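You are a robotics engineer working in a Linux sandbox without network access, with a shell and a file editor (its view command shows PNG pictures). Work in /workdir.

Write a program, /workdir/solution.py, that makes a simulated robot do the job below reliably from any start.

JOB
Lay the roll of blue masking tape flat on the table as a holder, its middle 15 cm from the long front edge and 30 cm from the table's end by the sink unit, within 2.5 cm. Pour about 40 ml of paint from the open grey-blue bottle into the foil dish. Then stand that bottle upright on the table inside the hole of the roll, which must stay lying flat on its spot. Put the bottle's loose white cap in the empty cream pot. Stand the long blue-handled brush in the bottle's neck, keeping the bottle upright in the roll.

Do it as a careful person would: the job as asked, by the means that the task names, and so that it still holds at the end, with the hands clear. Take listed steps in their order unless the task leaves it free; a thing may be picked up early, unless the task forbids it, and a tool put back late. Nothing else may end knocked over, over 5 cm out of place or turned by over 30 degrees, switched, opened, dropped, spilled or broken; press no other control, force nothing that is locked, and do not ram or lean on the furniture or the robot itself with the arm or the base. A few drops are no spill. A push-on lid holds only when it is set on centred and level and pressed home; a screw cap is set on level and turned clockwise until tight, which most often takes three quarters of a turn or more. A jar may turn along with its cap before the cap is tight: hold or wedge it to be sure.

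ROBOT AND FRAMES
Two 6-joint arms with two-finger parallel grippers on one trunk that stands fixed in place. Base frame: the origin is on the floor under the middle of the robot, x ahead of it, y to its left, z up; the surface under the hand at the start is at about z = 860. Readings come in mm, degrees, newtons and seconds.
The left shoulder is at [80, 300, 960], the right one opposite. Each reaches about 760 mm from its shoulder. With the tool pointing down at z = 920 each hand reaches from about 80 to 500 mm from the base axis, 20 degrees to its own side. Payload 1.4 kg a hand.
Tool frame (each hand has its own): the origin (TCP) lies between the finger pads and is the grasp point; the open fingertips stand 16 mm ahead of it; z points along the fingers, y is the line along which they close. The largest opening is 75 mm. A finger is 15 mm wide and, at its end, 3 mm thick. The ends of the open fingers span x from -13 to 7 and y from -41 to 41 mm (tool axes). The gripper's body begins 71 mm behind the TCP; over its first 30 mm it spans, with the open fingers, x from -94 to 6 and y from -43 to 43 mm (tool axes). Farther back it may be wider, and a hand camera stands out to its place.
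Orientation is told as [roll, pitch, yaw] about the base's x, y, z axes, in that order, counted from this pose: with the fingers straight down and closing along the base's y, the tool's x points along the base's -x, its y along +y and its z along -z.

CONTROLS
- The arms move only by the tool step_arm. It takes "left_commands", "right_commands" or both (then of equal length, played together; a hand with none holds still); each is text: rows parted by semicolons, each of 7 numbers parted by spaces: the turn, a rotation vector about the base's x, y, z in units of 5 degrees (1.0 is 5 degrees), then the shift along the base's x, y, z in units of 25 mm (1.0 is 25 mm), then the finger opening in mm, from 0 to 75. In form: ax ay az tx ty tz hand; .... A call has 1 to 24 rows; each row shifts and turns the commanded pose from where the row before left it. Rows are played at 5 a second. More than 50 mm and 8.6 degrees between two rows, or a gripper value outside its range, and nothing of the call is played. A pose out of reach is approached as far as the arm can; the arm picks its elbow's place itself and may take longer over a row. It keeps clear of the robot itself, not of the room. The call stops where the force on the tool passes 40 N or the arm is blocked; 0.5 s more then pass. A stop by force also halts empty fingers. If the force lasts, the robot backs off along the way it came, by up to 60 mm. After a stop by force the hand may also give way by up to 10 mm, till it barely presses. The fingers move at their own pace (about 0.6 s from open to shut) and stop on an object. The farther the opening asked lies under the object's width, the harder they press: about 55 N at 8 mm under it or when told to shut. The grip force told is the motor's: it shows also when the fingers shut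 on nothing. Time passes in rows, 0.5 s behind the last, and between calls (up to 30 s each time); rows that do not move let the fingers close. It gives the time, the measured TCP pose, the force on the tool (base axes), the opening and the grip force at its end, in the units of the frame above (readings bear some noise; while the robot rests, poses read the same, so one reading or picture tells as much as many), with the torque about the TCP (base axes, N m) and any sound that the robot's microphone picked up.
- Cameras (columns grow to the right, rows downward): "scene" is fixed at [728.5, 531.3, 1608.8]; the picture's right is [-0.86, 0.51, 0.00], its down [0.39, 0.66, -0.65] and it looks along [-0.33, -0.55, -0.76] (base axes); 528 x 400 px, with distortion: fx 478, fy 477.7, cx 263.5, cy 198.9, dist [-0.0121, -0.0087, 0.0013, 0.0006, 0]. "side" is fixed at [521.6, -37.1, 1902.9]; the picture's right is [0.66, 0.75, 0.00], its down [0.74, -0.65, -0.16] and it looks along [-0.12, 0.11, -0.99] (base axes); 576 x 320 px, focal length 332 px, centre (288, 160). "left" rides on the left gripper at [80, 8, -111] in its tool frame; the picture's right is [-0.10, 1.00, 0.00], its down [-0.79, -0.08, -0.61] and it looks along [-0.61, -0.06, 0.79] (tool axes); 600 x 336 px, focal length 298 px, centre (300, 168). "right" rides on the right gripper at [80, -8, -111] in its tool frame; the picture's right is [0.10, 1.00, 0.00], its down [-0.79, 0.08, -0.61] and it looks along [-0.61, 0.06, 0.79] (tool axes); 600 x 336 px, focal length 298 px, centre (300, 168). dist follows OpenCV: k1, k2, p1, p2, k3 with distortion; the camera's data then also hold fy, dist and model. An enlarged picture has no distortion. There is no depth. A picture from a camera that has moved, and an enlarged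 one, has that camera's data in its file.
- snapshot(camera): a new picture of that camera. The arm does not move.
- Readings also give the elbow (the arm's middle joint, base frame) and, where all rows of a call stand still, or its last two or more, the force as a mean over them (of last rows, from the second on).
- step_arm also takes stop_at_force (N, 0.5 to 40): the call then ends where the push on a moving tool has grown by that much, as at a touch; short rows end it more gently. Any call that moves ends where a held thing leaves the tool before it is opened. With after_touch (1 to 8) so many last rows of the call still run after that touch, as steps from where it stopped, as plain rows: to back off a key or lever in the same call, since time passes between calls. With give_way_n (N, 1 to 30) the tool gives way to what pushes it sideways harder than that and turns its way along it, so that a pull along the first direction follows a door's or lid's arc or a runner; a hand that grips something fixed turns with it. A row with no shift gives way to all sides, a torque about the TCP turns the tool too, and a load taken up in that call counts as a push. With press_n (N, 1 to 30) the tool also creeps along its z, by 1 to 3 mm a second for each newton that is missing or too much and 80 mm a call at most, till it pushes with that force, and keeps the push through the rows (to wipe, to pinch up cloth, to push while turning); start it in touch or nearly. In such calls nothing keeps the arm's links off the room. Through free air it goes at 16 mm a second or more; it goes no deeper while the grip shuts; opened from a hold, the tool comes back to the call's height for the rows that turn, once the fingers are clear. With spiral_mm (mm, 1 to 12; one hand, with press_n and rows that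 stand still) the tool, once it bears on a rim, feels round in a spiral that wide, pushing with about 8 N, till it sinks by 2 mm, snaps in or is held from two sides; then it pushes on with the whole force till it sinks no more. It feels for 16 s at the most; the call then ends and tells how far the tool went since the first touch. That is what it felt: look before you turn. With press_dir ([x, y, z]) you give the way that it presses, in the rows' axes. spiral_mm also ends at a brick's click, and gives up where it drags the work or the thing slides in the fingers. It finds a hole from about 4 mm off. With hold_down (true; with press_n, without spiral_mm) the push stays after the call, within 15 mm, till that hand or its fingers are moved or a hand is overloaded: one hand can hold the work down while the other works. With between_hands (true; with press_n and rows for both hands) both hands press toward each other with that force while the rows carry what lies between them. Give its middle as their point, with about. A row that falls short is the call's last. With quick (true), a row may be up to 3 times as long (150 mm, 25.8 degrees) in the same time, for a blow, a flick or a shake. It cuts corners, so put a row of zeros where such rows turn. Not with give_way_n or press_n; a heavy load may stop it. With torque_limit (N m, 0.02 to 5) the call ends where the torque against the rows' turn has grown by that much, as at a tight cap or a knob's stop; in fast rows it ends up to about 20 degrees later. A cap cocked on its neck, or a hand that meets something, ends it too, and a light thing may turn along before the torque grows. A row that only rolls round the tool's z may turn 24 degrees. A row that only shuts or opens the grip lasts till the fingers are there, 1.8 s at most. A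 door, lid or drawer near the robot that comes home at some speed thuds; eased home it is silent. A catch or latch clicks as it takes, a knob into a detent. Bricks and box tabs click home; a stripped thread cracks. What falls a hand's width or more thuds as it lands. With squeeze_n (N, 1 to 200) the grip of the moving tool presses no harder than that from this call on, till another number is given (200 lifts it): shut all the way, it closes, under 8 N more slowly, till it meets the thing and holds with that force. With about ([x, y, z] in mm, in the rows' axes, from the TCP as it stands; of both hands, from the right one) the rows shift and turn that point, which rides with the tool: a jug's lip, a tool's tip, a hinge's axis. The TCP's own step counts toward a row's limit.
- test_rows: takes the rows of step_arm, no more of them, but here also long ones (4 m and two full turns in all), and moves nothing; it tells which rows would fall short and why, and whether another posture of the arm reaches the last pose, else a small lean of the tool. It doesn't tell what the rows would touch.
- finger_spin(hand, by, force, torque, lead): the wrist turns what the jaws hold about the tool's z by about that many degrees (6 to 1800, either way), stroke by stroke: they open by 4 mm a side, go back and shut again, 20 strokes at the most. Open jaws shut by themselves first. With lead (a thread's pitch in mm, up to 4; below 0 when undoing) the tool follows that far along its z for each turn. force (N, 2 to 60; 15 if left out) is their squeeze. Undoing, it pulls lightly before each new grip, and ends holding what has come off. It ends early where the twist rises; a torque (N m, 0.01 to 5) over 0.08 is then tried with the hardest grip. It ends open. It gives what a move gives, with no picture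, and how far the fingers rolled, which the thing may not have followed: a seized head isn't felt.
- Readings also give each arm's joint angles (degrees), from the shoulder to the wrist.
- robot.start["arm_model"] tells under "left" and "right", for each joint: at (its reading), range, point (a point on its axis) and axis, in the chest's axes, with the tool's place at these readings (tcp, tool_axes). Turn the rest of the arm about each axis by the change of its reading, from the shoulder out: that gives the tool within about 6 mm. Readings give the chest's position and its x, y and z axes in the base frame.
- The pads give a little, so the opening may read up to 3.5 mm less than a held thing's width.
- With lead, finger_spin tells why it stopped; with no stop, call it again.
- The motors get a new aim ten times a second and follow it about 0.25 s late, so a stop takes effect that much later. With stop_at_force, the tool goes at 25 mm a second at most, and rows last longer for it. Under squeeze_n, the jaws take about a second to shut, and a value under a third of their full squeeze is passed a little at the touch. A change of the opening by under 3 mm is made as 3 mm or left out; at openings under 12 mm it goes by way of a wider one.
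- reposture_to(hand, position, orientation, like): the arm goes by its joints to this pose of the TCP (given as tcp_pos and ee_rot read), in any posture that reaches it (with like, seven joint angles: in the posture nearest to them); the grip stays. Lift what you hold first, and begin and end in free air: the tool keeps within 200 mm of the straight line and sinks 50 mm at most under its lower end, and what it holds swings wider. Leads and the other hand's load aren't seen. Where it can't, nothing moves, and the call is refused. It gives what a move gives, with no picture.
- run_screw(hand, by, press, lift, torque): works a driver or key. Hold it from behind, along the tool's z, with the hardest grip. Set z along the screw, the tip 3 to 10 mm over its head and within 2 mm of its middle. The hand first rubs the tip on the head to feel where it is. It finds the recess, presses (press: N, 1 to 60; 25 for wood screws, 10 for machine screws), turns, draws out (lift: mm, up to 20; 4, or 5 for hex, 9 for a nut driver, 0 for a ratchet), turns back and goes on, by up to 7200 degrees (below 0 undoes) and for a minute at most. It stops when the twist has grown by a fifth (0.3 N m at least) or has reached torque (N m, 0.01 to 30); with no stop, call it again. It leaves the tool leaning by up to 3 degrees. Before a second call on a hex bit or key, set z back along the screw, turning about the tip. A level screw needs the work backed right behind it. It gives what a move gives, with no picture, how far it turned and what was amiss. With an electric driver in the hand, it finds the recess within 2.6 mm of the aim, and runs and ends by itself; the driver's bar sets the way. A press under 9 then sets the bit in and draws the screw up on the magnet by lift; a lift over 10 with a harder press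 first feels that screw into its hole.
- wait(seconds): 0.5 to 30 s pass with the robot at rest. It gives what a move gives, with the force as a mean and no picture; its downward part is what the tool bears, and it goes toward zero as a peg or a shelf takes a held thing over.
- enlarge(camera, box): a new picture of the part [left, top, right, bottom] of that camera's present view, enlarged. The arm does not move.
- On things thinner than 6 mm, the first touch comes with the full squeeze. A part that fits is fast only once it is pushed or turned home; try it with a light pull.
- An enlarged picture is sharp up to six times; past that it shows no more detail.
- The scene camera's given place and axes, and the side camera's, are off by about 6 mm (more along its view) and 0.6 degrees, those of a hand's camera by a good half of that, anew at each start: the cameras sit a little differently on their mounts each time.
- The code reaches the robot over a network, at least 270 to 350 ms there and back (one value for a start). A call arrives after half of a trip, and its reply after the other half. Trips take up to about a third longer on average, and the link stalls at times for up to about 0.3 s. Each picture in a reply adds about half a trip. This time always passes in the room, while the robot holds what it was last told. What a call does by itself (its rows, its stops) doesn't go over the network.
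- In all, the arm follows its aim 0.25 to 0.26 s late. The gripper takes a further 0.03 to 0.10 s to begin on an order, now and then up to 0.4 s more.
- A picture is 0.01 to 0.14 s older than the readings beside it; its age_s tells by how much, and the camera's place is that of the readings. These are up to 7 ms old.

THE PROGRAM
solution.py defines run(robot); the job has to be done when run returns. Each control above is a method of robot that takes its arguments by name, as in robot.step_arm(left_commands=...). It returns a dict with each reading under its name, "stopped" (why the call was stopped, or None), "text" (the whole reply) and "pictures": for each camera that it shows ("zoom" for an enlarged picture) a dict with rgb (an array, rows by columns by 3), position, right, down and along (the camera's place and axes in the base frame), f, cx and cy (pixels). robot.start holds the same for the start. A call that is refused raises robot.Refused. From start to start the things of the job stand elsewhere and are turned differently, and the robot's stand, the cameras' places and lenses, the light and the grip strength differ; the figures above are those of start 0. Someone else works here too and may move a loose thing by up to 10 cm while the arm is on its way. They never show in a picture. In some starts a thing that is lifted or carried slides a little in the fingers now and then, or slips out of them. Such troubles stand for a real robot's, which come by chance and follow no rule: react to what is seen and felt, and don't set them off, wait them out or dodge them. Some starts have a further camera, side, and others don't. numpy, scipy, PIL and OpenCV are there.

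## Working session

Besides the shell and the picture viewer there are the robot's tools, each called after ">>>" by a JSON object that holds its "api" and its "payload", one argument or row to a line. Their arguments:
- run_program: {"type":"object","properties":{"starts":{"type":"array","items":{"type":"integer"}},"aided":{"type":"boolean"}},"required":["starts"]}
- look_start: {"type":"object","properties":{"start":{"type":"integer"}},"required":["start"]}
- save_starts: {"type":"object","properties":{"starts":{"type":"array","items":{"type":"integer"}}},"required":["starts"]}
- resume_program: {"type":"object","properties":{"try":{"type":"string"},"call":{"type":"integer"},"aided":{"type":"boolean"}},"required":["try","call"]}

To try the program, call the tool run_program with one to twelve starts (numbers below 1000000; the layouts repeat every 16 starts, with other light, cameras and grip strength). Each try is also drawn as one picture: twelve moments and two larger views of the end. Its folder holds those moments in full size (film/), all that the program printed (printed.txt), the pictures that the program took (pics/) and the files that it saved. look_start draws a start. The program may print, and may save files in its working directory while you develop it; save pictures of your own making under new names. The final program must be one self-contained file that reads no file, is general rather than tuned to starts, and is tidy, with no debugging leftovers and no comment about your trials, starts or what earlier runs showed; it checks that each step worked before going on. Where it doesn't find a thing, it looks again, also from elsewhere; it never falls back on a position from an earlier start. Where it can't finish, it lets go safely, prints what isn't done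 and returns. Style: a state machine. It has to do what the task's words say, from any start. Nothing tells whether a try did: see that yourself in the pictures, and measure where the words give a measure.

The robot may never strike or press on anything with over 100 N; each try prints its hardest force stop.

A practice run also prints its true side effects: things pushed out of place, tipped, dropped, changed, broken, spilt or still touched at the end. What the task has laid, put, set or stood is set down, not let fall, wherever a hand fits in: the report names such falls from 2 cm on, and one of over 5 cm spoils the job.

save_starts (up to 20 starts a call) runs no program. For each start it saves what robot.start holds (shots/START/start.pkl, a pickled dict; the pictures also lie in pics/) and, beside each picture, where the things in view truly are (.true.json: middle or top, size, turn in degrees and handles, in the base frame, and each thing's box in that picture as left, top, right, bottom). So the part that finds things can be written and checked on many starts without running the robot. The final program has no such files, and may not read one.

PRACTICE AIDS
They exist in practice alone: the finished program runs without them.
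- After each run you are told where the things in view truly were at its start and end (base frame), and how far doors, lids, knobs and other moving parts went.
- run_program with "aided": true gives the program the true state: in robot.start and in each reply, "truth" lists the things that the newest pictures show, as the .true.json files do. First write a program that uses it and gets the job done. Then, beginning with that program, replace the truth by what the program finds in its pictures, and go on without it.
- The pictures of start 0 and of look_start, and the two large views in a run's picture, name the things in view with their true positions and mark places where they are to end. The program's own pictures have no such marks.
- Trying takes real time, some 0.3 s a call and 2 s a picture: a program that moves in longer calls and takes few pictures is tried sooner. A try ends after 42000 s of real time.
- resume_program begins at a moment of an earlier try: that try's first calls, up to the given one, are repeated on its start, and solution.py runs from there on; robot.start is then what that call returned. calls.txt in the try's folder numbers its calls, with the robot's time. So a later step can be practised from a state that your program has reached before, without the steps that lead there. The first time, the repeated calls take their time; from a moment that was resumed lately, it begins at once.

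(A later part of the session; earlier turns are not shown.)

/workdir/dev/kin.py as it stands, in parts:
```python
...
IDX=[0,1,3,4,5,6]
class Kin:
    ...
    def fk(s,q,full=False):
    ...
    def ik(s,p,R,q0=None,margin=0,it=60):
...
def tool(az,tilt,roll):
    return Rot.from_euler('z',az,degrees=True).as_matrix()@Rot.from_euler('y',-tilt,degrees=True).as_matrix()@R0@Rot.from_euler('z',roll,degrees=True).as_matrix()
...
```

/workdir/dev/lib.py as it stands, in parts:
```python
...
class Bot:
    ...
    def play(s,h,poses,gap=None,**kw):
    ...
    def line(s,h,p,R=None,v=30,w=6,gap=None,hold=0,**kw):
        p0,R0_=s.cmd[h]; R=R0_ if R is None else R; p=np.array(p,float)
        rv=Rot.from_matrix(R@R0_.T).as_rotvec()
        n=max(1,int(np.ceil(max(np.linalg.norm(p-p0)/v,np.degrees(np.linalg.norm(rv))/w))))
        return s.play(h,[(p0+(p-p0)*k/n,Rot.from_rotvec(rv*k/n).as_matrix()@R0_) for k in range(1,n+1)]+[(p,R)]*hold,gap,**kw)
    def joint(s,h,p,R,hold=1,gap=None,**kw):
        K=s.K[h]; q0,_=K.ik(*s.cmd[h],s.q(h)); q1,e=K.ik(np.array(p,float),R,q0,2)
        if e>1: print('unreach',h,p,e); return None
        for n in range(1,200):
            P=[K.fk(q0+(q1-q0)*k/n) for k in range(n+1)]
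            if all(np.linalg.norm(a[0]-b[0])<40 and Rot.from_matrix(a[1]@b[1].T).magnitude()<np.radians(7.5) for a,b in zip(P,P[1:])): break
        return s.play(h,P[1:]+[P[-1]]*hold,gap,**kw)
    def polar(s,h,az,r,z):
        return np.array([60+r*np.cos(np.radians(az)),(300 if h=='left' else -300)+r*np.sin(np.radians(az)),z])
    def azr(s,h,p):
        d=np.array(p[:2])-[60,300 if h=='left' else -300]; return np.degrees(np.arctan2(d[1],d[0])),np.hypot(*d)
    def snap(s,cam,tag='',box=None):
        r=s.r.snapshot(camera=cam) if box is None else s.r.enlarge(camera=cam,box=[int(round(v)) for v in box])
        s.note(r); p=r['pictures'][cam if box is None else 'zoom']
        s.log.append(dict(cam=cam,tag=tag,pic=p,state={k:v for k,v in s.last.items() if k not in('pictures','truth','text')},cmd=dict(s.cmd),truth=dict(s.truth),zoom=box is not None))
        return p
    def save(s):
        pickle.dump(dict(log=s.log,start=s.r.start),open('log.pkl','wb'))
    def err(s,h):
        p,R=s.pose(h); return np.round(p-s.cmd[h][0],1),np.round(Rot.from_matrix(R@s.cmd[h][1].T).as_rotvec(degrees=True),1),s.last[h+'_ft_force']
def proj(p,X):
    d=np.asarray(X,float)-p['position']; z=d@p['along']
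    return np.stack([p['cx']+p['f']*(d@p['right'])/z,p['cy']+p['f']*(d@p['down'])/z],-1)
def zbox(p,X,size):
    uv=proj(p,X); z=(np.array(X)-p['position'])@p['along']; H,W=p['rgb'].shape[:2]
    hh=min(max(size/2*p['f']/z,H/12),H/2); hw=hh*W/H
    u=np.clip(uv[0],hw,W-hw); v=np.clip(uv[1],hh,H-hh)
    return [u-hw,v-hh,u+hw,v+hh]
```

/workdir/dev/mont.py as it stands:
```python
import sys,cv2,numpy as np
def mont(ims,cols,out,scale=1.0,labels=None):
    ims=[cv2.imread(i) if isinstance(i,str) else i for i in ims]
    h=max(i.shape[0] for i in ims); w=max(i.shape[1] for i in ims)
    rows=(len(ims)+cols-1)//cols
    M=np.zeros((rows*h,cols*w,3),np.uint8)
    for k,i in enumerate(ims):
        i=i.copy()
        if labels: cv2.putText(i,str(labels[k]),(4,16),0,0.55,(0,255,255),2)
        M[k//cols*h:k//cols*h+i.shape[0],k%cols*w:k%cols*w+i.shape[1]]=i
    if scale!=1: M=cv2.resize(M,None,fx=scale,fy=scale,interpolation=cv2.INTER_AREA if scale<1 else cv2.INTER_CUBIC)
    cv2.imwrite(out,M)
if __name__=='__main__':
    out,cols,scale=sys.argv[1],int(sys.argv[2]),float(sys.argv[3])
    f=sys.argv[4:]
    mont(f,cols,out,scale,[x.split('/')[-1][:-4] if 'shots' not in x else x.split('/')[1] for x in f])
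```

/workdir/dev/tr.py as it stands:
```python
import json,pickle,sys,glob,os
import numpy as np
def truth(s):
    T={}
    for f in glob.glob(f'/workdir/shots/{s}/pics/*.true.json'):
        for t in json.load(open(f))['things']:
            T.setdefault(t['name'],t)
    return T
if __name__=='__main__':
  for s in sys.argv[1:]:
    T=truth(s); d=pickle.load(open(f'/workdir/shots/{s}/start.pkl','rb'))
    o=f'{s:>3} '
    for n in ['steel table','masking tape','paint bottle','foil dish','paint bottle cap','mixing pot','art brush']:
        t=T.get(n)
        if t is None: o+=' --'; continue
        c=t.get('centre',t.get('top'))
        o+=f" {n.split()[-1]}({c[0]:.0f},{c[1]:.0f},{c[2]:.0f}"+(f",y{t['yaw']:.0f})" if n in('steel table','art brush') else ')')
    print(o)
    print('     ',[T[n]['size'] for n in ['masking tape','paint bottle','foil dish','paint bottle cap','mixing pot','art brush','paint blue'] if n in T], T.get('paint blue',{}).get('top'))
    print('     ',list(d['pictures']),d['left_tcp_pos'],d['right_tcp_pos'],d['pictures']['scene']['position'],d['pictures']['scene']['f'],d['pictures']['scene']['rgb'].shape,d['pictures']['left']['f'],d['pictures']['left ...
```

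```bash
cd /workdir
cat > dev/ov.py <<'E'
import sys; sys.path.insert(0,'/workdir/dev')
from lib import *
import cv2
from mont import mont
A=np.linspace(0,2*np.pi,48,endpoint=False)
def circ(c,r,z): return np.c_[c[0]+r*np.cos(A),c[1]+r*np.sin(A),np.full(len(A),z)]
def shapes(T):
    S=[]
    for n,l in {'masking tape':[(56,25),(38,25)],'paint bottle':[(13,146),(26,2)],'foil dish':[(60,24)],'paint bottle cap':[(15.5,17)],'mixing pot':[(33,60)]}.items():
        if n in T:
            for r,z in l: S.append(circ(T[n]['centre'],r,860+z))
    if 'art brush' in T:
        t=T['art brush']; d=np.array([np.cos(np.radians(t['yaw'])),np.sin(np.radians(t['yaw'])),0])
        S.append(np.array(t['centre'])+np.linspace(-112,112,20)[:,None]*d)
    if 'steel table' in T:
        c=T['steel table']['top']; x,y=c[0]-460,c[1]+700
        S.append(np.c_[np.full(100,x),np.linspace(y,y-1200,100),np.full(100,860)]); S.append(np.c_[np.linspace(x,x+500,50),np.full(50,y),np.full(50,860)])
    return S
def draw(p,T,k=1):
    im=cv2.resize(np.ascontiguousarray(p['rgb'][...,::-1]),None,fx=k,fy=k,interpolation=cv2.INTER_CUBIC)
    for X in shapes(T):
        X=X[(X-p['position'])@p['along']>20]
        for u in proj(p,X): 
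            if np.abs(u).max()<5000: cv2.circle(im,tuple(int(round(v*k)) for v in u),1,(0,255,0),-1)
    return im
if __name__=='__main__':
    L=pickle.load(open(sys.argv[1]+'/log.pkl','rb'))['log']; ii=[int(a) for a in sys.argv[2:]]
    mont([draw(L[i]['pic'],L[i]['truth']) for i in ii],3,'/workdir/dev/m1.png',1,[f"{i} {L[i]['cam']} {L[i]['tag']}" for i in ii])
E
python3 dev/ov.py runs/004_start3 0 2 6 8 11 12 15 19 21 27 31 34
```

```text
(no output)
```

View /workdir/dev/m1.png

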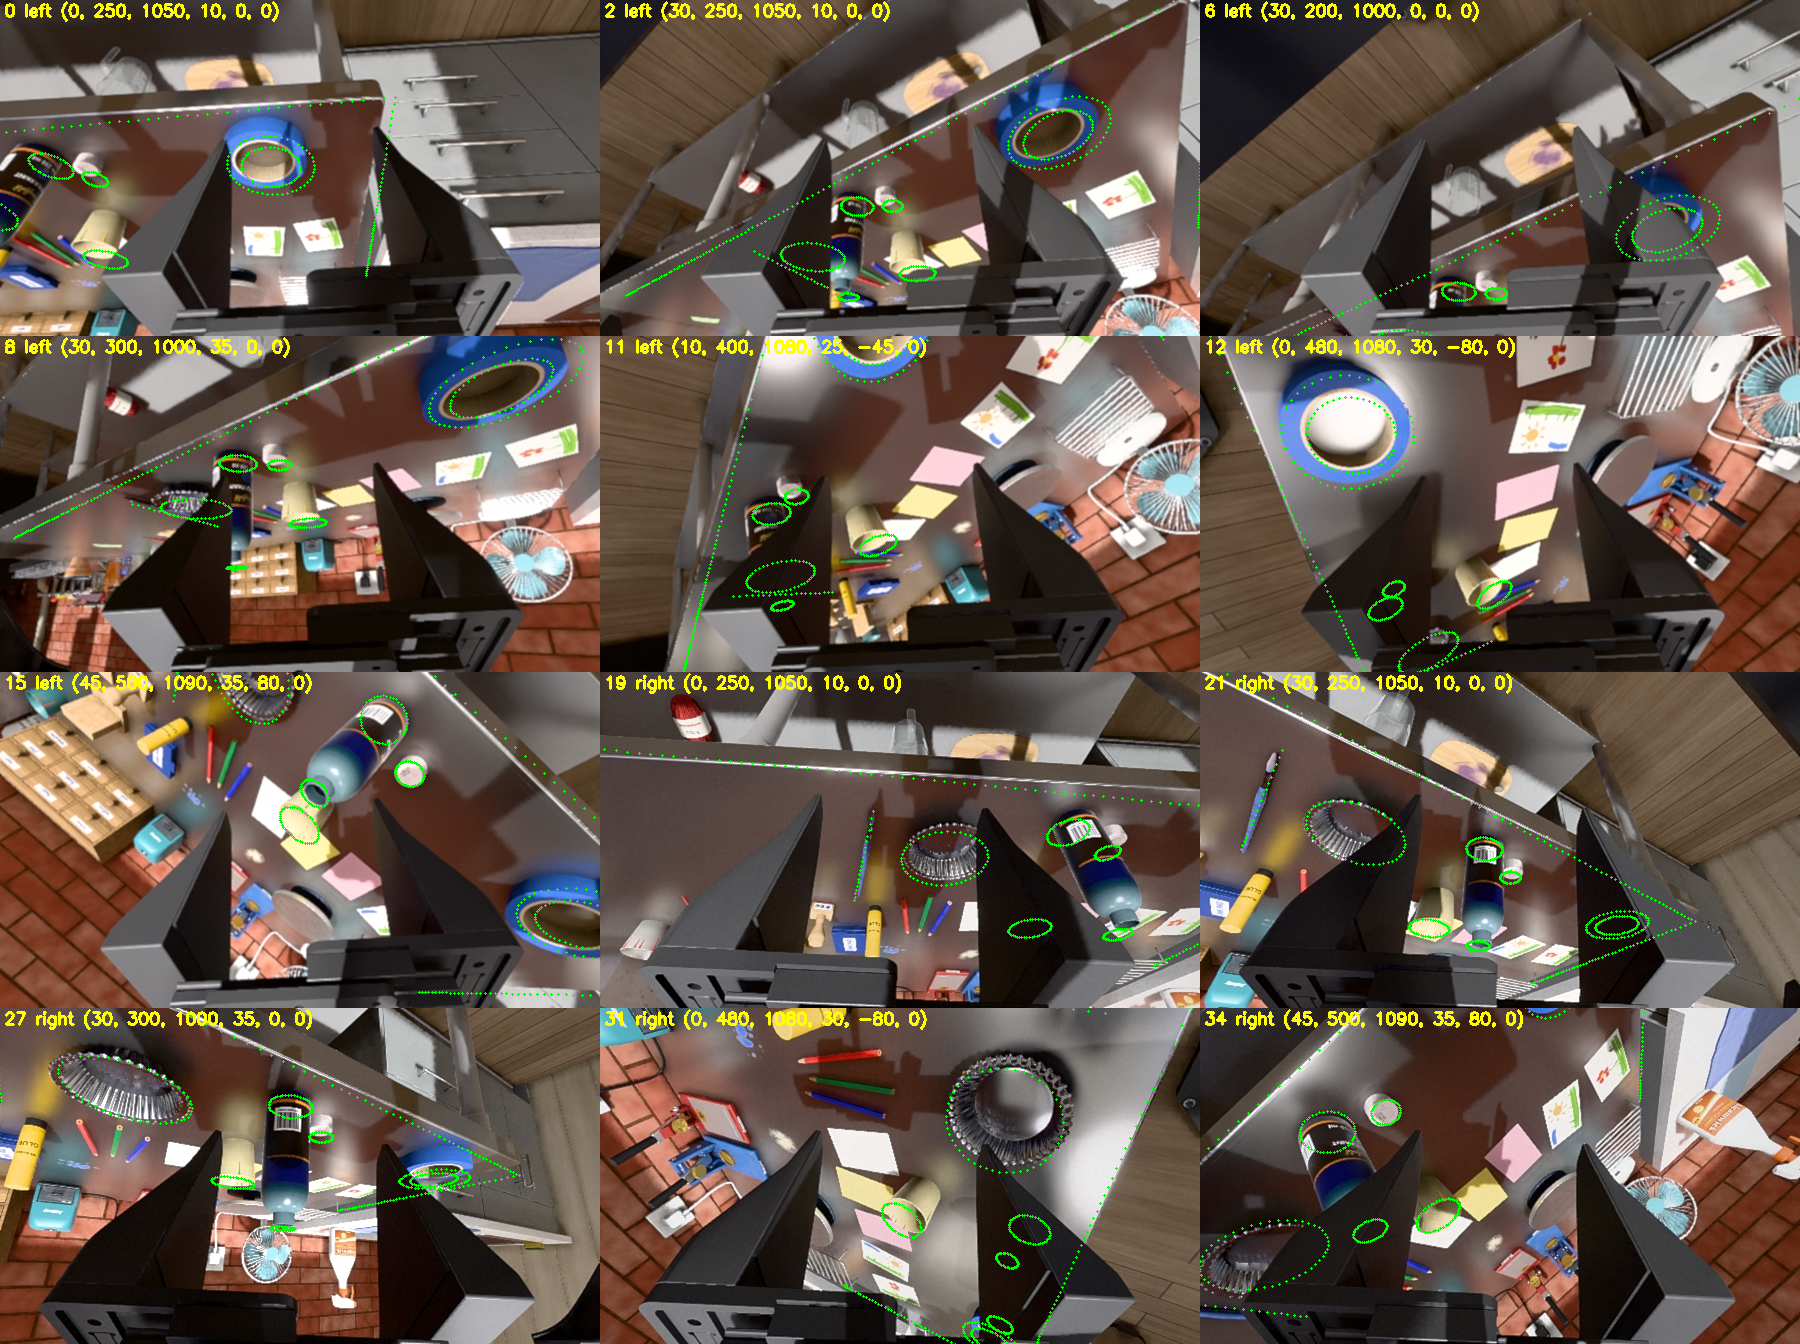

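```bash
cd /workdir
cat > solution.py <<'E'
import sys; sys.path.insert(0,'/workdir/dev')
from lib import *
def run(robot):
    sys.stdout=open('out.txt','w',buffering=1)
    b=Bot(robot); T=dict(b.truth)
    for h in('left','right'):
        b.line(h,b.cmd[h][0]+[-30,0,110])
        b.joint(h,b.polar(h,0,250,1050),tool(0,10,0))
    B=np.array(T['paint bottle']['centre']); D=np.array(T['foil dish']['centre'])
    h='right'; az,r=b.azr(h,B); G=np.array([B[0],B[1],942.]); R=tool(az,55,0)
    b.joint(h,G-R[:,2]*90,R); b.snap(h,'pre')
    b.line(h,G,v=15,hold=1); b.snap(h,'at')
    sc=robot.start['pictures']['scene']; sd=robot.start['pictures']['side']
    b.line(h,G,gap=0,hold=4,squeeze_n=25); print(b.last['right_finger_gap'],b.last['right_grip_force'],b.err(h))
    b.line(h,G+[0,0,60],v=10,hold=1); print(b.err(h)); b.snap(h,'lifted'); print(b.truth['paint bottle'])
    b.snap('scene','lifted',zbox(sc,G+[-30,0,60],300))
    azd,rd=b.azr(h,D); yaw=azd-5
    Rz=Rot.from_euler('z',yaw,degrees=True).as_matrix(); ex,ey,ez=Rz.T
    def pose(phi):
        Rb=Rot.from_rotvec(-ex*np.radians(phi)).as_matrix()
        lipz=np.interp(phi,[0,45,70,90],[1040,1000,945,915])
        lip=np.array([D[0],D[1],lipz])-ey*12
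        return lip-Rb@(ez*64+ey*12),Rb@tool(yaw,55,0)
    b.joint(h,*pose(0))
    b.joint('left',b.polar('left',-45,450,1080),tool(-45,25,0))
    pl=b.snap('left','obs'); box=zbox(pl,D+[0,-20,30],200)
    cur=0
    for phi in [40,50,55,60,63,66,69,72,74,76,78,80,82,84,0]:
        n=int(np.ceil(abs(phi-cur)/4))
        b.play(h,[pose(cur+(phi-cur)*k/n) for k in range(1,n+1)]); cur=phi
        for k in range(2 if phi>58 else 1):
            b.snap('left',(phi,b.last['t']),box)
            print(phi,b.last['t'],b.err(h),[ (t['name'],t) for t in b.r.wait(seconds=1.5)['truth'] if 'paint b' in t['name'] and 'cap' not in t['name']])
        if phi in(72,84): b.snap(h,phi); b.snap('scene',phi,zbox(sc,D,250)); b.snap('side',phi,zbox(sd,D,250))
    b.save()
E
```

```text
(no output)
```

>>> {"api": "run_program", "payload": {
  "starts": [3],
  "aided": true
}}

```text
start 3: the program ran to its end; ended at 126 s after 87 calls; force stops 0; side effects: spilled 10 ml or g; foil dish was pushed out of place; paint blue is still touched; something was spilt; picture: runs/005_start3/film.png
truly, at the start (base frame, mm): masking tape middle [496.0, 246.0, 872.0], turned 104.0 degrees; steel table top [880.0, -300.0, 860.0], turned -180.0 degrees; paint bottle middle [483.0, -60.0, 933.0], turned -177.0 degrees; foil dish middle [537.0, -220.0, 872.0], turned 9.0 degrees; paint bottle cap middle [500.0, 0.0, 868.0], turned -180.0 degrees; mixing pot middle [651.0, -57.0, 890.0], turned 75.0 degrees; art brush middle [583.0, -337.0, 865.0], turned 173.0 degrees; paint blue top [483.0, -60.0, 864.0], turned -177.0 degrees; glue stick middle [740.0, -320.0, 904.0], turned -90.0 degrees; glue stick cap middle [740.0, -320.0, 943.0], turned -90.0 degrees; flower painting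 middle [755.0, 320.0, 860.0], turned -169.0 degrees; rubber stamp middle [740.0, -420.0, 899.0], turned -102.0 degrees; blunt pencil middle [758.0, -222.0, 864.0], turned -91.0 degrees; blunt pencil middle [771.0, -258.0, 864.0], turned -82.0 degrees; sun painting middle [770.0, 205.0, 860.0], turned 172.0 degrees; blunt pencil middle [778.0, -191.0, 864.0], turned -97.0 degrees
truly, at the end (base frame, mm): masking tape middle [496.0, 246.0, 872.0], turned 104.0 degrees; steel table top [880.0, -300.0, 860.0], turned -180.0 degrees; paint bottle middle [530.0, -243.0, 941.0], turned 157.0 degrees; foil dish middle [538.0, -442.0, 877.0], turned -26.0 degrees; paint bottle cap middle [500.0, 0.0, 868.0], turned -180.0 degrees; mixing pot middle [651.0, -57.0, 890.0], turned 75.0 degrees; art brush middle [588.0, -396.0, 864.0], turned -175.0 degrees; paint blue top [525.0, -242.0, 872.0], turned 157.0 degrees; glue stick cap middle [740.0, -320.0, 943.0], turned -90.0 degrees; glue stick middle [740.0, -320.0, 904.0], turned -90.0 degrees; blunt pencil middle [758.0, -222.0, 864.0], turned -91.0 degrees; blunt pencil middle [771.0, -258.0, 864.0], turned -82.0 degrees; blunt pencil middle [778.0, -191.0, 864.0], turned -97.0 degrees; rubber stamp middle [740.0, -420.0, 899.0], turned -102.0 degrees; blank card middle [762.0, -105.0, 860.0], turned -173.0 degrees; blank card middle [778.0, -8.0, 860.0], turned 175.0 degrees
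truly, parts that move: ink pad lid turns from 0 (shut) to 115 (open) degrees: -0 at the start, -0 to -0 on the way, -0 at the end
```

```bash
cd /workdir; cut -c1-260 runs/005_start3/out.txt | sed 's/array//g' | head -40; cat > dev/pics.py <<'E'
import sys,pickle,cv2,numpy as np
sys.path.insert(0,'/workdir/dev')
from mont import mont
L=pickle.load(open(sys.argv[1]+'/log.pkl','rb'))['log']
if len(sys.argv)==2:
    print(' | '.join(f"{i} {l['cam']} {l['tag']}" for i,l in enumerate(L))); sys.exit()
cols=int(sys.argv[2]); sc=float(sys.argv[3]); ii=[int(a) for a in sys.argv[4:]]
mont([np.ascontiguousarray(L[i]['pic']['rgb'][...,::-1]) for i in ii],cols,'/workdir/dev/m1.png',sc,[f"{i} {L[i]['cam']} {L[i]['tag']}" for i in ii])
E
python3 dev/pics.py runs/005_start3; python3 dev/pics.py runs/005_start3 3 0.8 0 1 2 3 4 5 9 13 17 19 23 29
```

```text
51.1 24.3 (([-2.5, -1.4, -0.4]), ([-0. ,  0. , -0.2]), [-2.8, -2.0, 0.6])
(([ -7.8,  -4.7, -27.9]), ([-2.3,  4. , -0.1]), [-0.3, -0.2, -4.8])
{'name': 'paint bottle', 'centre': [477.0, -62.0, 964.0], 'size': [52.0, 52.0, 146.0], 'yaw': -178.0, 'tilt': 4, 'foot_top_z': [889.0, 1039.0]}
unreach left [ 378.19805153  -18.19805153 1080.        ] 12.60978815852859
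40 24.8 (([ -7.5,   1.4, -12.5]), ([0.8, 2.8, 0.4]), [3.5, 0.2, -0.8]) [('paint bottle', {'name': 'paint bottle', 'centre': [538.0, -288.0, 942.0], 'size': [52.0, 52.0, 146.0], 'yaw': 163.0, 'tilt': 37, 'foot_top_z': [863.0, 1021.0]}), ('paint blue',
50 29.3 (([ -5.9,   1.3, -12.7]), ([0.8, 2.7, 0.8]), [-0.5, -0.5, -0.4]) [('paint bottle', {'name': 'paint bottle', 'centre': [541.0, -296.0, 937.0], 'size': [52.0, 52.0, 146.0], 'yaw': 167.0, 'tilt': 47, 'foot_top_z': [863.0, 1012.0]}), ('paint blue
55 33.5 (([ -3.8,   1.4, -11.4]), ([0.8, 2.7, 0.9]), [-0.1, -1.1, -0.3]) [('paint bottle', {'name': 'paint bottle', 'centre': [543.0, -299.0, 933.0], 'size': [52.0, 52.0, 146.0], 'yaw': 169.0, 'tilt': 52, 'foot_top_z': [861.0, 1005.0]}), ('paint blue
60 37.8 (([ -3. ,   0.9, -11.6]), ([0.8, 2.5, 0.6]), [-0.2, -0.7, 0.4]) [('paint bottle', {'name': 'paint bottle', 'centre': [544.0, -302.0, 928.0], 'size': [52.0, 52.0, 146.0], 'yaw': 170.0, 'tilt': 57, 'foot_top_z': [860.0, 997.0]}), ('paint blue',
60 37.8 (([ -3. ,   0.9, -11.6]), ([0.8, 2.5, 0.6]), [-0.2, -0.7, 0.4]) [('paint bottle', {'name': 'paint bottle', 'centre': [544.0, -302.0, 928.0], 'size': [52.0, 52.0, 146.0], 'yaw': 170.0, 'tilt': 57, 'foot_top_z': [860.0, 996.0]}), ('paint blue',
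63 44.9 (([ -2.8,   0.8, -11.2]), ([0.7, 2.5, 0.6]), [3.0, 2.0, -2.1]) [('paint bottle', {'name': 'paint bottle', 'centre': [545.0, -304.0, 926.0], 'size': [52.0, 52.0, 146.0], 'yaw': 172.0, 'tilt': 61, 'foot_top_z': [860.0, 992.0]}), ('paint blue', 
63 44.9 (([ -2.8,   0.8, -11.2]), ([0.7, 2.5, 0.6]), [3.0, 2.0, -2.1]) [('paint bottle', {'name': 'paint bottle', 'centre': [545.0, -304.0, 925.0], 'size': [52.0, 52.0, 146.0], 'yaw': 172.0, 'tilt': 61, 'foot_top_z': [859.0, 991.0]}), ('paint blue', 
66 51.9 (([ -2.5,   0.9, -11.7]), ([0.7, 2.5, 0.5]), [-1.5, -0.2, -0.4]) [('paint bottle', {'name': 'paint bottle', 'centre': [545.0, -305.0, 923.0], 'size': [52.0, 52.0, 146.0], 'yaw': 173.0, 'tilt': 64, 'foot_top_z': [859.0, 986.0]}), ('paint blue'
66 51.9 (([ -2.5,   0.9, -11.7]), ([0.7, 2.5, 0.5]), [-1.5, -0.2, -0.4]) [('paint bottle', {'name': 'paint bottle', 'centre': [545.0, -305.0, 923.0], 'size': [52.0, 52.0, 146.0], 'yaw': 173.0, 'tilt': 64, 'foot_top_z': [859.0, 986.0]}), ('paint blue'
69 59.0 (([ -1.7,   1.1, -12. ]), ([0.7, 2.4, 1. ]), [-0.5, -0.4, 0.9]) [('paint bottle', {'name': 'paint bottle', 'centre': [546.0, -306.0, 920.0], 'size': [52.0, 52.0, 146.0], 'yaw': 175.0, 'tilt': 67, 'foot_top_z': [859.0, 980.0]}), ('paint blue',
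69 59.0 (([ -1.7,   1.1, -12. ]), ([0.7, 2.4, 1. ]), [-0.5, -0.4, 0.9]) [('paint bottle', {'name': 'paint bottle', 'centre': [546.0, -306.0, 919.0], 'size': [52.0, 52.0, 146.0], 'yaw': 175.0, 'tilt': 67, 'foot_top_z': [859.0, 980.0]}), ('paint blue',
72 66.1 (([ -1.4,   1. , -11.4]), ([0.5, 2.3, 0.9]), [1.1, 0.0, 0.8]) [('paint bottle', {'name': 'paint bottle', 'centre': [546.0, -307.0, 919.0], 'size': [52.0, 52.0, 146.0], 'yaw': 176.0, 'tilt': 70, 'foot_top_z': [861.0, 977.0]}), ('paint blue', {
72 66.1 (([ -1.4,   1. , -11.4]), ([0.5, 2.3, 0.9]), [1.1, 0.0, 0.8]) [('paint bottle', {'name': 'paint bottle', 'centre': [546.0, -307.0, 919.0], 'size': [52.0, 52.0, 146.0], 'yaw': 176.0, 'tilt': 70, 'foot_top_z': [861.0, 976.0]}), ('paint blue', {
74 74.9 (([ -1.5,  -0. , -12. ]), ([0.5, 2.3, 0.6]), [1.2, -0.1, 1.2]) [('paint bottle', {'name': 'paint bottle', 'centre': [546.0, -308.0, 919.0], 'size': [52.0, 52.0, 146.0], 'yaw': 177.0, 'tilt': 72, 'foot_top_z': [863.0, 974.0]}), ('paint blue', 
74 74.9 (([ -1.5,  -0. , -12. ]), ([0.5, 2.3, 0.6]), [1.2, -0.1, 1.2]) [('paint bottle', {'name': 'paint bottle', 'centre': [546.0, -308.0, 918.0], 'size': [52.0, 52.0, 146.0], 'yaw': 177.0, 'tilt': 72, 'foot_top_z': [863.0, 974.0]}), ('paint blue', 
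76 81.9 (([ -1.1,   0.7, -10.9]), ([0.4, 2.5, 0.8]), [1.3, 0.3, 0.8]) [('paint bottle', {'name': 'paint bottle', 'centre': [547.0, -308.0, 919.0], 'size': [52.0, 52.0, 146.0], 'yaw': 178.0, 'tilt': 74, 'foot_top_z': [866.0, 972.0]}), ('paint blue', {
76 81.9 (([ -1.1,   0.7, -10.9]), ([0.4, 2.5, 0.8]), [1.3, 0.3, 0.8]) [('paint bottle', {'name': 'paint bottle', 'centre': [547.0, -308.0, 919.0], 'size': [52.0, 52.0, 146.0], 'yaw': 178.0, 'tilt': 74, 'foot_top_z': [865.0, 972.0]}), ('paint blue', {
78 88.9 (([ -1. ,   0.6, -11.5]), ([0.3, 2.5, 0.7]), [3.0, 0.7, -2.1]) [('paint bottle', {'name': 'paint bottle', 'centre': [547.0, -309.0, 918.0], 'size': [52.0, 52.0, 146.0], 'yaw': 179.0, 'tilt': 76, 'foot_top_z': [867.0, 969.0]}), ('paint blue', 
78 88.9 (([ -1. ,   0.6, -11.5]), ([0.3, 2.5, 0.7]), [3.0, 0.7, -2.1]) [('paint bottle', {'name': 'paint bottle', 'centre': [547.0, -309.0, 918.0], 'size': [52.0, 52.0, 146.0], 'yaw': 179.0, 'tilt': 76, 'foot_top_z': [866.0, 969.0]}), ('paint blue', 
80 96.1 (([ -0.6,   0.4, -10.3]), ([0.2, 2.4, 0.8]), [0.2, -0.2, -0.4]) [('paint bottle', {'name': 'paint bottle', 'centre': [547.0, -309.0, 919.0], 'size': [52.0, 52.0, 146.0], 'yaw': 180.0, 'tilt': 78, 'foot_top_z': [870.0, 968.0]}), ('paint blue',
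80 96.1 (([ -0.6,   0.4, -10.3]), ([0.2, 2.4, 0.8]), [0.2, -0.2, -0.4]) [('paint bottle', {'name': 'paint bottle', 'centre': [547.0, -309.0, 919.0], 'size': [52.0, 52.0, 146.0], 'yaw': 180.0, 'tilt': 78, 'foot_top_z': [870.0, 968.0]}), ('paint blue',
82 103.0 (([ -0.6,   0.3, -10.4]), ([0.4, 2.1, 0.6]), [-2.4, -2.4, 2.2]) [('paint bottle', {'name': 'paint bottle', 'centre': [547.0, -310.0, 918.0], 'size': [52.0, 52.0, 146.0], 'yaw': -179.0, 'tilt': 80, 'foot_top_z': [872.0, 965.0]}), ('paint blue
82 103.0 (([ -0.6,   0.3, -10.4]), ([0.4, 2.1, 0.6]), [-2.4, -2.4, 2.2]) [('paint bottle', {'name': 'paint bottle', 'centre': [547.0, -310.0, 918.0], 'size': [52.0, 52.0, 146.0], 'yaw': -179.0, 'tilt': 80, 'foot_top_z': [871.0, 965.0]}), ('paint blue
84 109.9 (([ -1.6,  -0.3, -10.7]), ([0.2, 2.6, 0.3]), [-0.8, -1.4, 0.6]) [('paint bottle', {'name': 'paint bottle', 'centre': [546.0, -310.0, 918.0], 'size': [52.0, 52.0, 146.0], 'yaw': -178.0, 'tilt': 82, 'foot_top_z': [874.0, 962.0]}), ('paint blue
84 109.9 (([ -1.6,  -0.3, -10.7]), ([0.2, 2.6, 0.3]), [-0.8, -1.4, 0.6]) [('paint bottle', {'name': 'paint bottle', 'centre': [546.0, -310.0, 918.0], 'size': [52.0, 52.0, 146.0], 'yaw': -178.0, 'tilt': 82, 'foot_top_z': [874.0, 962.0]}), ('paint blue
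0 122.6 (([-11.3,  -0.2, -26.3]), ([-0.9,  4.7, -0.1]), [2.5, 0.8, -5.4]) [('paint bottle', {'name': 'paint bottle', 'centre': [530.0, -243.0, 941.0], 'size': [52.0, 52.0, 146.0], 'yaw': 157.0, 'tilt': 4, 'foot_top_z': [866.0, 1016.0]}), ('paint blue
0 right pre | 1 right at | 2 right lifted | 3 scene lifted | 4 left obs | 5 left (40, 24.8) | 6 left (50, 29.3) | 7 left (55, 33.5) | 8 left (60, 37.8) | 9 left (60, 37.8) | 10 left (63, 44.9) | 11 left (63, 44.9) | 12 left (66, 51.9) | 13 left (66, 51.9) | 14 left (69, 59.0) | 15 left (69, 59.0) | 16 left (72, 66.1) | 17 left (72, 66.1) | 18 right 72 | 19 scene 72 | 20 side 72 | 21 left (74, 74.9) | 22 left (74, 74.9) | 23 left (76, 81.9) | 24 left (76, 81.9) | 25 left (78, 88.9) | 26 left (78, 88.9) | 27 left (80, 96.1) | 28 left (80, 96.1) | 29 left (82, 103.0) | 30 left (82, 103.0) | 31 left (84, 109.9) | 32 left (84, 109.9) | 33 right 84 | 34 scene 84 | 35 side 84 | 36 left (0, 122.6)
```

View /workdir/dev/m1.png

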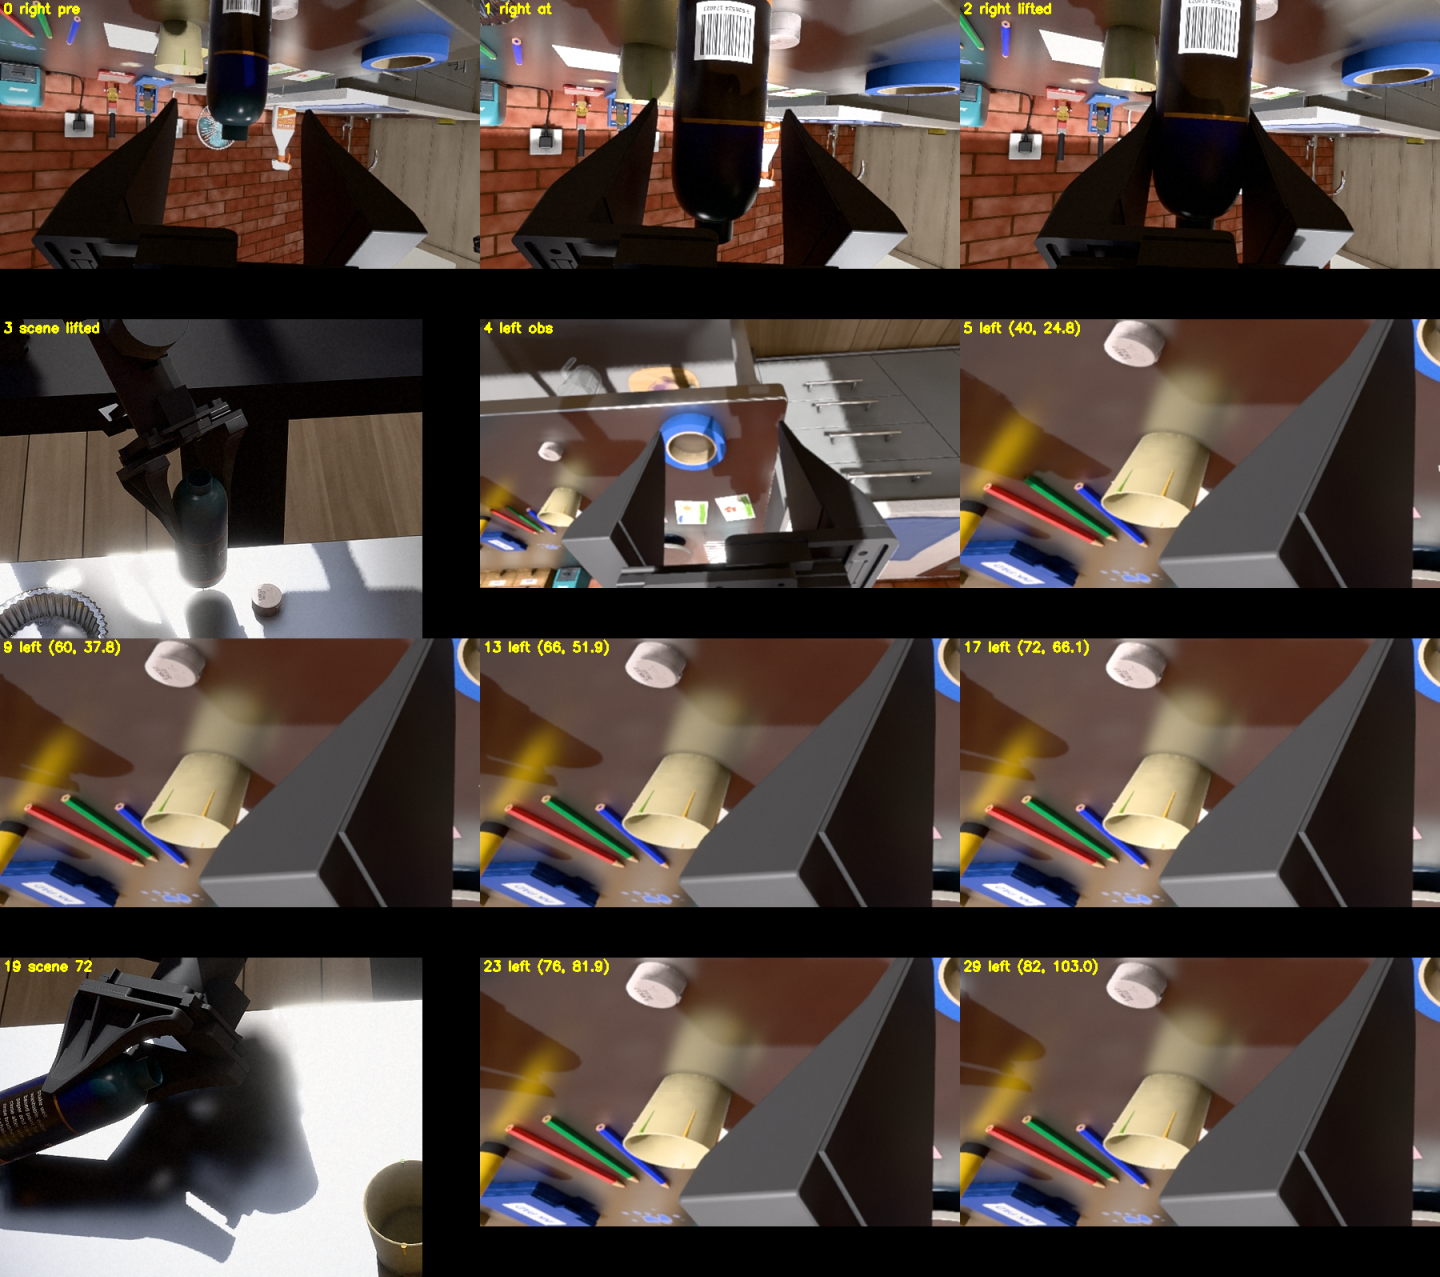

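```bash
cd /workdir
cat > dev/ba.py <<'E'
import sys; sys.path.insert(0,'/workdir/dev')
from lib import *
import cv2
from scipy.optimize import least_squares
from scipy.sparse import lil_matrix
D=pickle.load(open(sys.argv[1]+'/log.pkl','rb')); L=D['log']
K={h:Kin(D['start'],h) for h in('left','right')}
np.set_printoptions(precision=2,suppress=True,linewidth=200)
prev={}
for l in L:
    h=l['cam']
    if h in K:
        q=np.array(l['state'][h+'_joint angles'])[IDX]; qc,_=K[h].ik(*l['cmd'][h],q)
        p,R=K[h].fk(q)
        print(h[0],q.round(0),'err',q-qc,'dq',np.sign(np.round(qc-prev.get(h,qc),0)).astype(int),'fk',np.linalg.norm(p-l['state'][h+'_tcp_pos']).round(1)); prev[h]=qc
E
python3 dev/ba.py runs/004_start3 | sed -n '1,12p;20,38p'
```

```text
l [ 0. -2. 90. 82. 90.  0.] err [ 0.    0.41 -0.34 -0.07 -0.2   0.11] dq [0 0 0 0 0 0] fk 0.5
l [15. -2. 90. 82. 90. -0.] err [-0.1   0.01  0.16 -0.07 -0.1  -0.2 ] dq [1 0 0 0 0 0] fk 0.1
l [30. -2. 90. 82. 90. -0.] err [ 0.19  0.01  0.06 -0.07 -0.2  -0.3 ] dq [1 0 0 0 0 0] fk 0.5
l [30. 11. 73. 81. 90.  0.] err [ 0.2  -0.51  0.79  0.12 -0.2  -0.  ] dq [ 0  1 -1 -1  0  0] fk 0.3
l [30. -2. 89. 82. 90. -0.] err [ 0.09  0.81 -0.75 -0.16  0.   -0.11] dq [ 0 -1  1  1  0  0] fk 0.5
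l [16. -2. 90. 82. 90.  0.] err [ 0.49  0.61 -0.25 -0.16  0.4   0.3 ] dq [-1  0  0  0  0  0] fk 0.2
l [ 30.  -6. 105.  81.  90.  -0.] err [-0.01  0.21 -0.44  0.43  0.   -0.21] dq [ 1 -1  1 -1  0  0] fk 0.4
l [ 30.  -3. 103.  61.  90.  -0.] err [-0.01 -0.48  0.31  0.47 -0.2  -0.1 ] dq [ 0  1 -1 -1  0  0] fk 0.4
l [ 30. -16. 117.  44.  90.   0.] err [-0.01  0.46 -0.96  0.7  -0.2  -0.  ] dq [ 0 -1  1 -1  0  0] fk 0.3
l [ 30. -24. 136.  23.  90.   0.] err [ 0.09  0.52 -1.    0.88  0.09  0.3 ] dq [ 0 -1  1 -1  0  0] fk 0.3
l [30. -4. 80. 69. 90. -0.] err [-0.21 -0.55  0.6  -0.35 -0.   -0.3 ] dq [ 0  1 -1  1  0  0] fk 0.5
l [ 15.  16.  65.  74.  92. -40.] err [ 0.02 -0.74  0.54  0.02 -0.1  -0.01] dq [-1  1 -1  1  1 -1] fk 0.5
r [ 0. -2. 90. 82. 90.  0.] err [ 0.2   0.41 -0.25 -0.27  0.29 -0.  ] dq [0 0 0 0 0 0] fk 0.5
r [15. -2. 90. 82. 90.  0.] err [-0.    0.31 -0.14 -0.17  0.09 -0.01] dq [1 0 0 0 0 0] fk 0.3
r [30. -2. 90. 82. 90. -0.] err [-0.11  0.21 -0.14 -0.17 -0.11 -0.21] dq [1 0 0 0 0 0] fk 0.2
r [30. 11. 74. 81. 90.  0.] err [ 0.09 -0.51  0.89 -0.08 -0.01 -0.01] dq [ 0  1 -1 -1  0  0] fk 0.3
r [30. -2. 89. 82. 90. -0.] err [-0.01  0.71 -0.65 -0.17 -0.01 -0.11] dq [ 0 -1  1  1  0  0] fk 0.4
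r [15. -2. 90. 82. 90.  0.] err [ 0.19  0.31 -0.34  0.03  0.19  0.29] dq [-1  0  0  0  0  0] fk 0.4
r [ 30.  -6. 106.  80.  90.   0.] err [ 0.09  0.32 -0.04 -0.18 -0.01  0.09] dq [ 1 -1  1 -1  0  0] fk 0.0
r [ 30.  -3. 103.  61.  90.   0.] err [-0.01 -0.58  0.42  0.56 -0.11  0.09] dq [ 0  1 -1 -1  0  0] fk 0.5
r [ 30. -16. 117.  44.  90.   0.] err [-0.11  0.36 -0.85  0.68 -0.21  0.19] dq [ 0 -1  1 -1  0  0] fk 0.5
r [ 30. -24. 136.  23.  90.   0.] err [-0.01  0.44 -0.88  0.84 -0.02  0.29] dq [ 0 -1  1 -1  0  0] fk 0.4
r [30. -4. 80. 69. 90. -0.] err [-0.31 -0.74  0.99 -0.55 -0.32 -0.21] dq [ 0  1 -1  1  0  0] fk 0.5
r [ 15.  17.  64.  75.  92. -40.] err [-0.07  0.06 -0.55  0.4  -0.41  0.09] dq [-1  1 -1  1  1 -1] fk 0.2
r [  6.  26.  56.  69.  93. -75.] err [ 0.07 -0.31 -0.09  0.65 -0.27  0.08] dq [-1  1 -1 -1  1 -1] fk 0.6
r [  6.  27.  62.  46.  94. -96.] err [ 0.23 -0.43 -0.75  0.63 -0.31  0.49] dq [ 0  1  1 -1  1 -1] fk 0.6
r [35. 23. 57. 76. 88. 40.] err [-0.4   0.63  0.63 -0.64  0.08 -0.64] dq [ 1 -1 -1  1 -1  1] fk 0.4
r [39. 26. 55. 64. 87. 75.] err [-0.28 -0.   -0.22  0.37  0.24 -0.47] dq [ 1  1 -1 -1 -1  1] fk 0.3
r [ 20.   5.  82.  79.  84. -24.] err [ 0.24  0.59 -0.77  0.43  0.38  0.48] dq [-1 -1  1  1 -1 -1] fk 0.1
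r [20.  5. 83. 79. 96. 24.] err [ 0.15  0.39  0.02 -0.07 -0.2  -0.2 ] dq [0 0 0 0 1 1] fk 0.3
r [ 0. -2. 90. 82. 90.  1.] err [ 0.1   0.21 -0.15 -0.07  0.29  0.6 ] dq [-1 -1  1  1 -1 -1] fk 0.4
```

```bash
cd /workdir; cat > dev/prof.py <<'E'
import sys,json; sys.path.insert(0,'/workdir/dev')
from lib import *
import cv2
from mont import mont
from tr import truth
T=truth(0)
def load(n):
    p=json.load(open(f'runs/002_start0/pics/{n}_zoom.json')); p={k:np.array(v) if isinstance(v,list) else v for k,v in p.items()}
    p['rgb']=cv2.imread(f'runs/002_start0/pics/{n}_zoom.png'); return p
A=np.linspace(0,2*np.pi,40,endpoint=False)
def circ(c,r,z): return np.c_[c[0]+r*np.cos(A),c[1]+r*np.sin(A),np.full(len(A),860.+z)]
out=[]
for n,name,rs,anchor,crop in [('002','masking tape',[(56,25),(41,25),(38,25),(56,0)],(227,168),(60,20,400,350)),('003','paint bottle',[(12,146),(12,132),(26,108),(26,3)],(226,90),(150,50,330,330)),
   ('004','foil dish',[(60,24),(42,1)],(224,170),(60,40,400,310)),('005','paint bottle cap',[(15,17),(15,0)],(210,160),(140,100,290,250)),('006','mixing pot',[(33,60),(29,0)],(195,113),(50,0,350,340))]:
    p=load(n); c=T[name]['centre']; k=3 if crop[2]-crop[0]<200 else 2
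    off=np.array(anchor)-proj(p,circ(c,*rs[0])).mean(0); print(name,off)
    im=cv2.resize(p['rgb'],None,fx=k,fy=k,interpolation=cv2.INTER_CUBIC); im=(255*(im/255.)**0.7).astype(np.uint8)
    for r,z in rs:
        for u in proj(p,circ(c,r,z))+off: cv2.circle(im,tuple(int(round(v*k)) for v in u),1,(0,0,255),-1)
    out.append(im[crop[1]*k:crop[3]*k,crop[0]*k:crop[2]*k])
mont(out,3,'dev/m1.png',0.8)
E
python3 dev/prof.py
```

```text
masking tape [-42.76451816 -18.99514428]
paint bottle [-34.01659702 -11.07341759]
foil dish [-40.92469116 -13.36042666]
paint bottle cap [-58.22290943 -23.80458029]
mixing pot [-58.72649565 -24.55922022]
```

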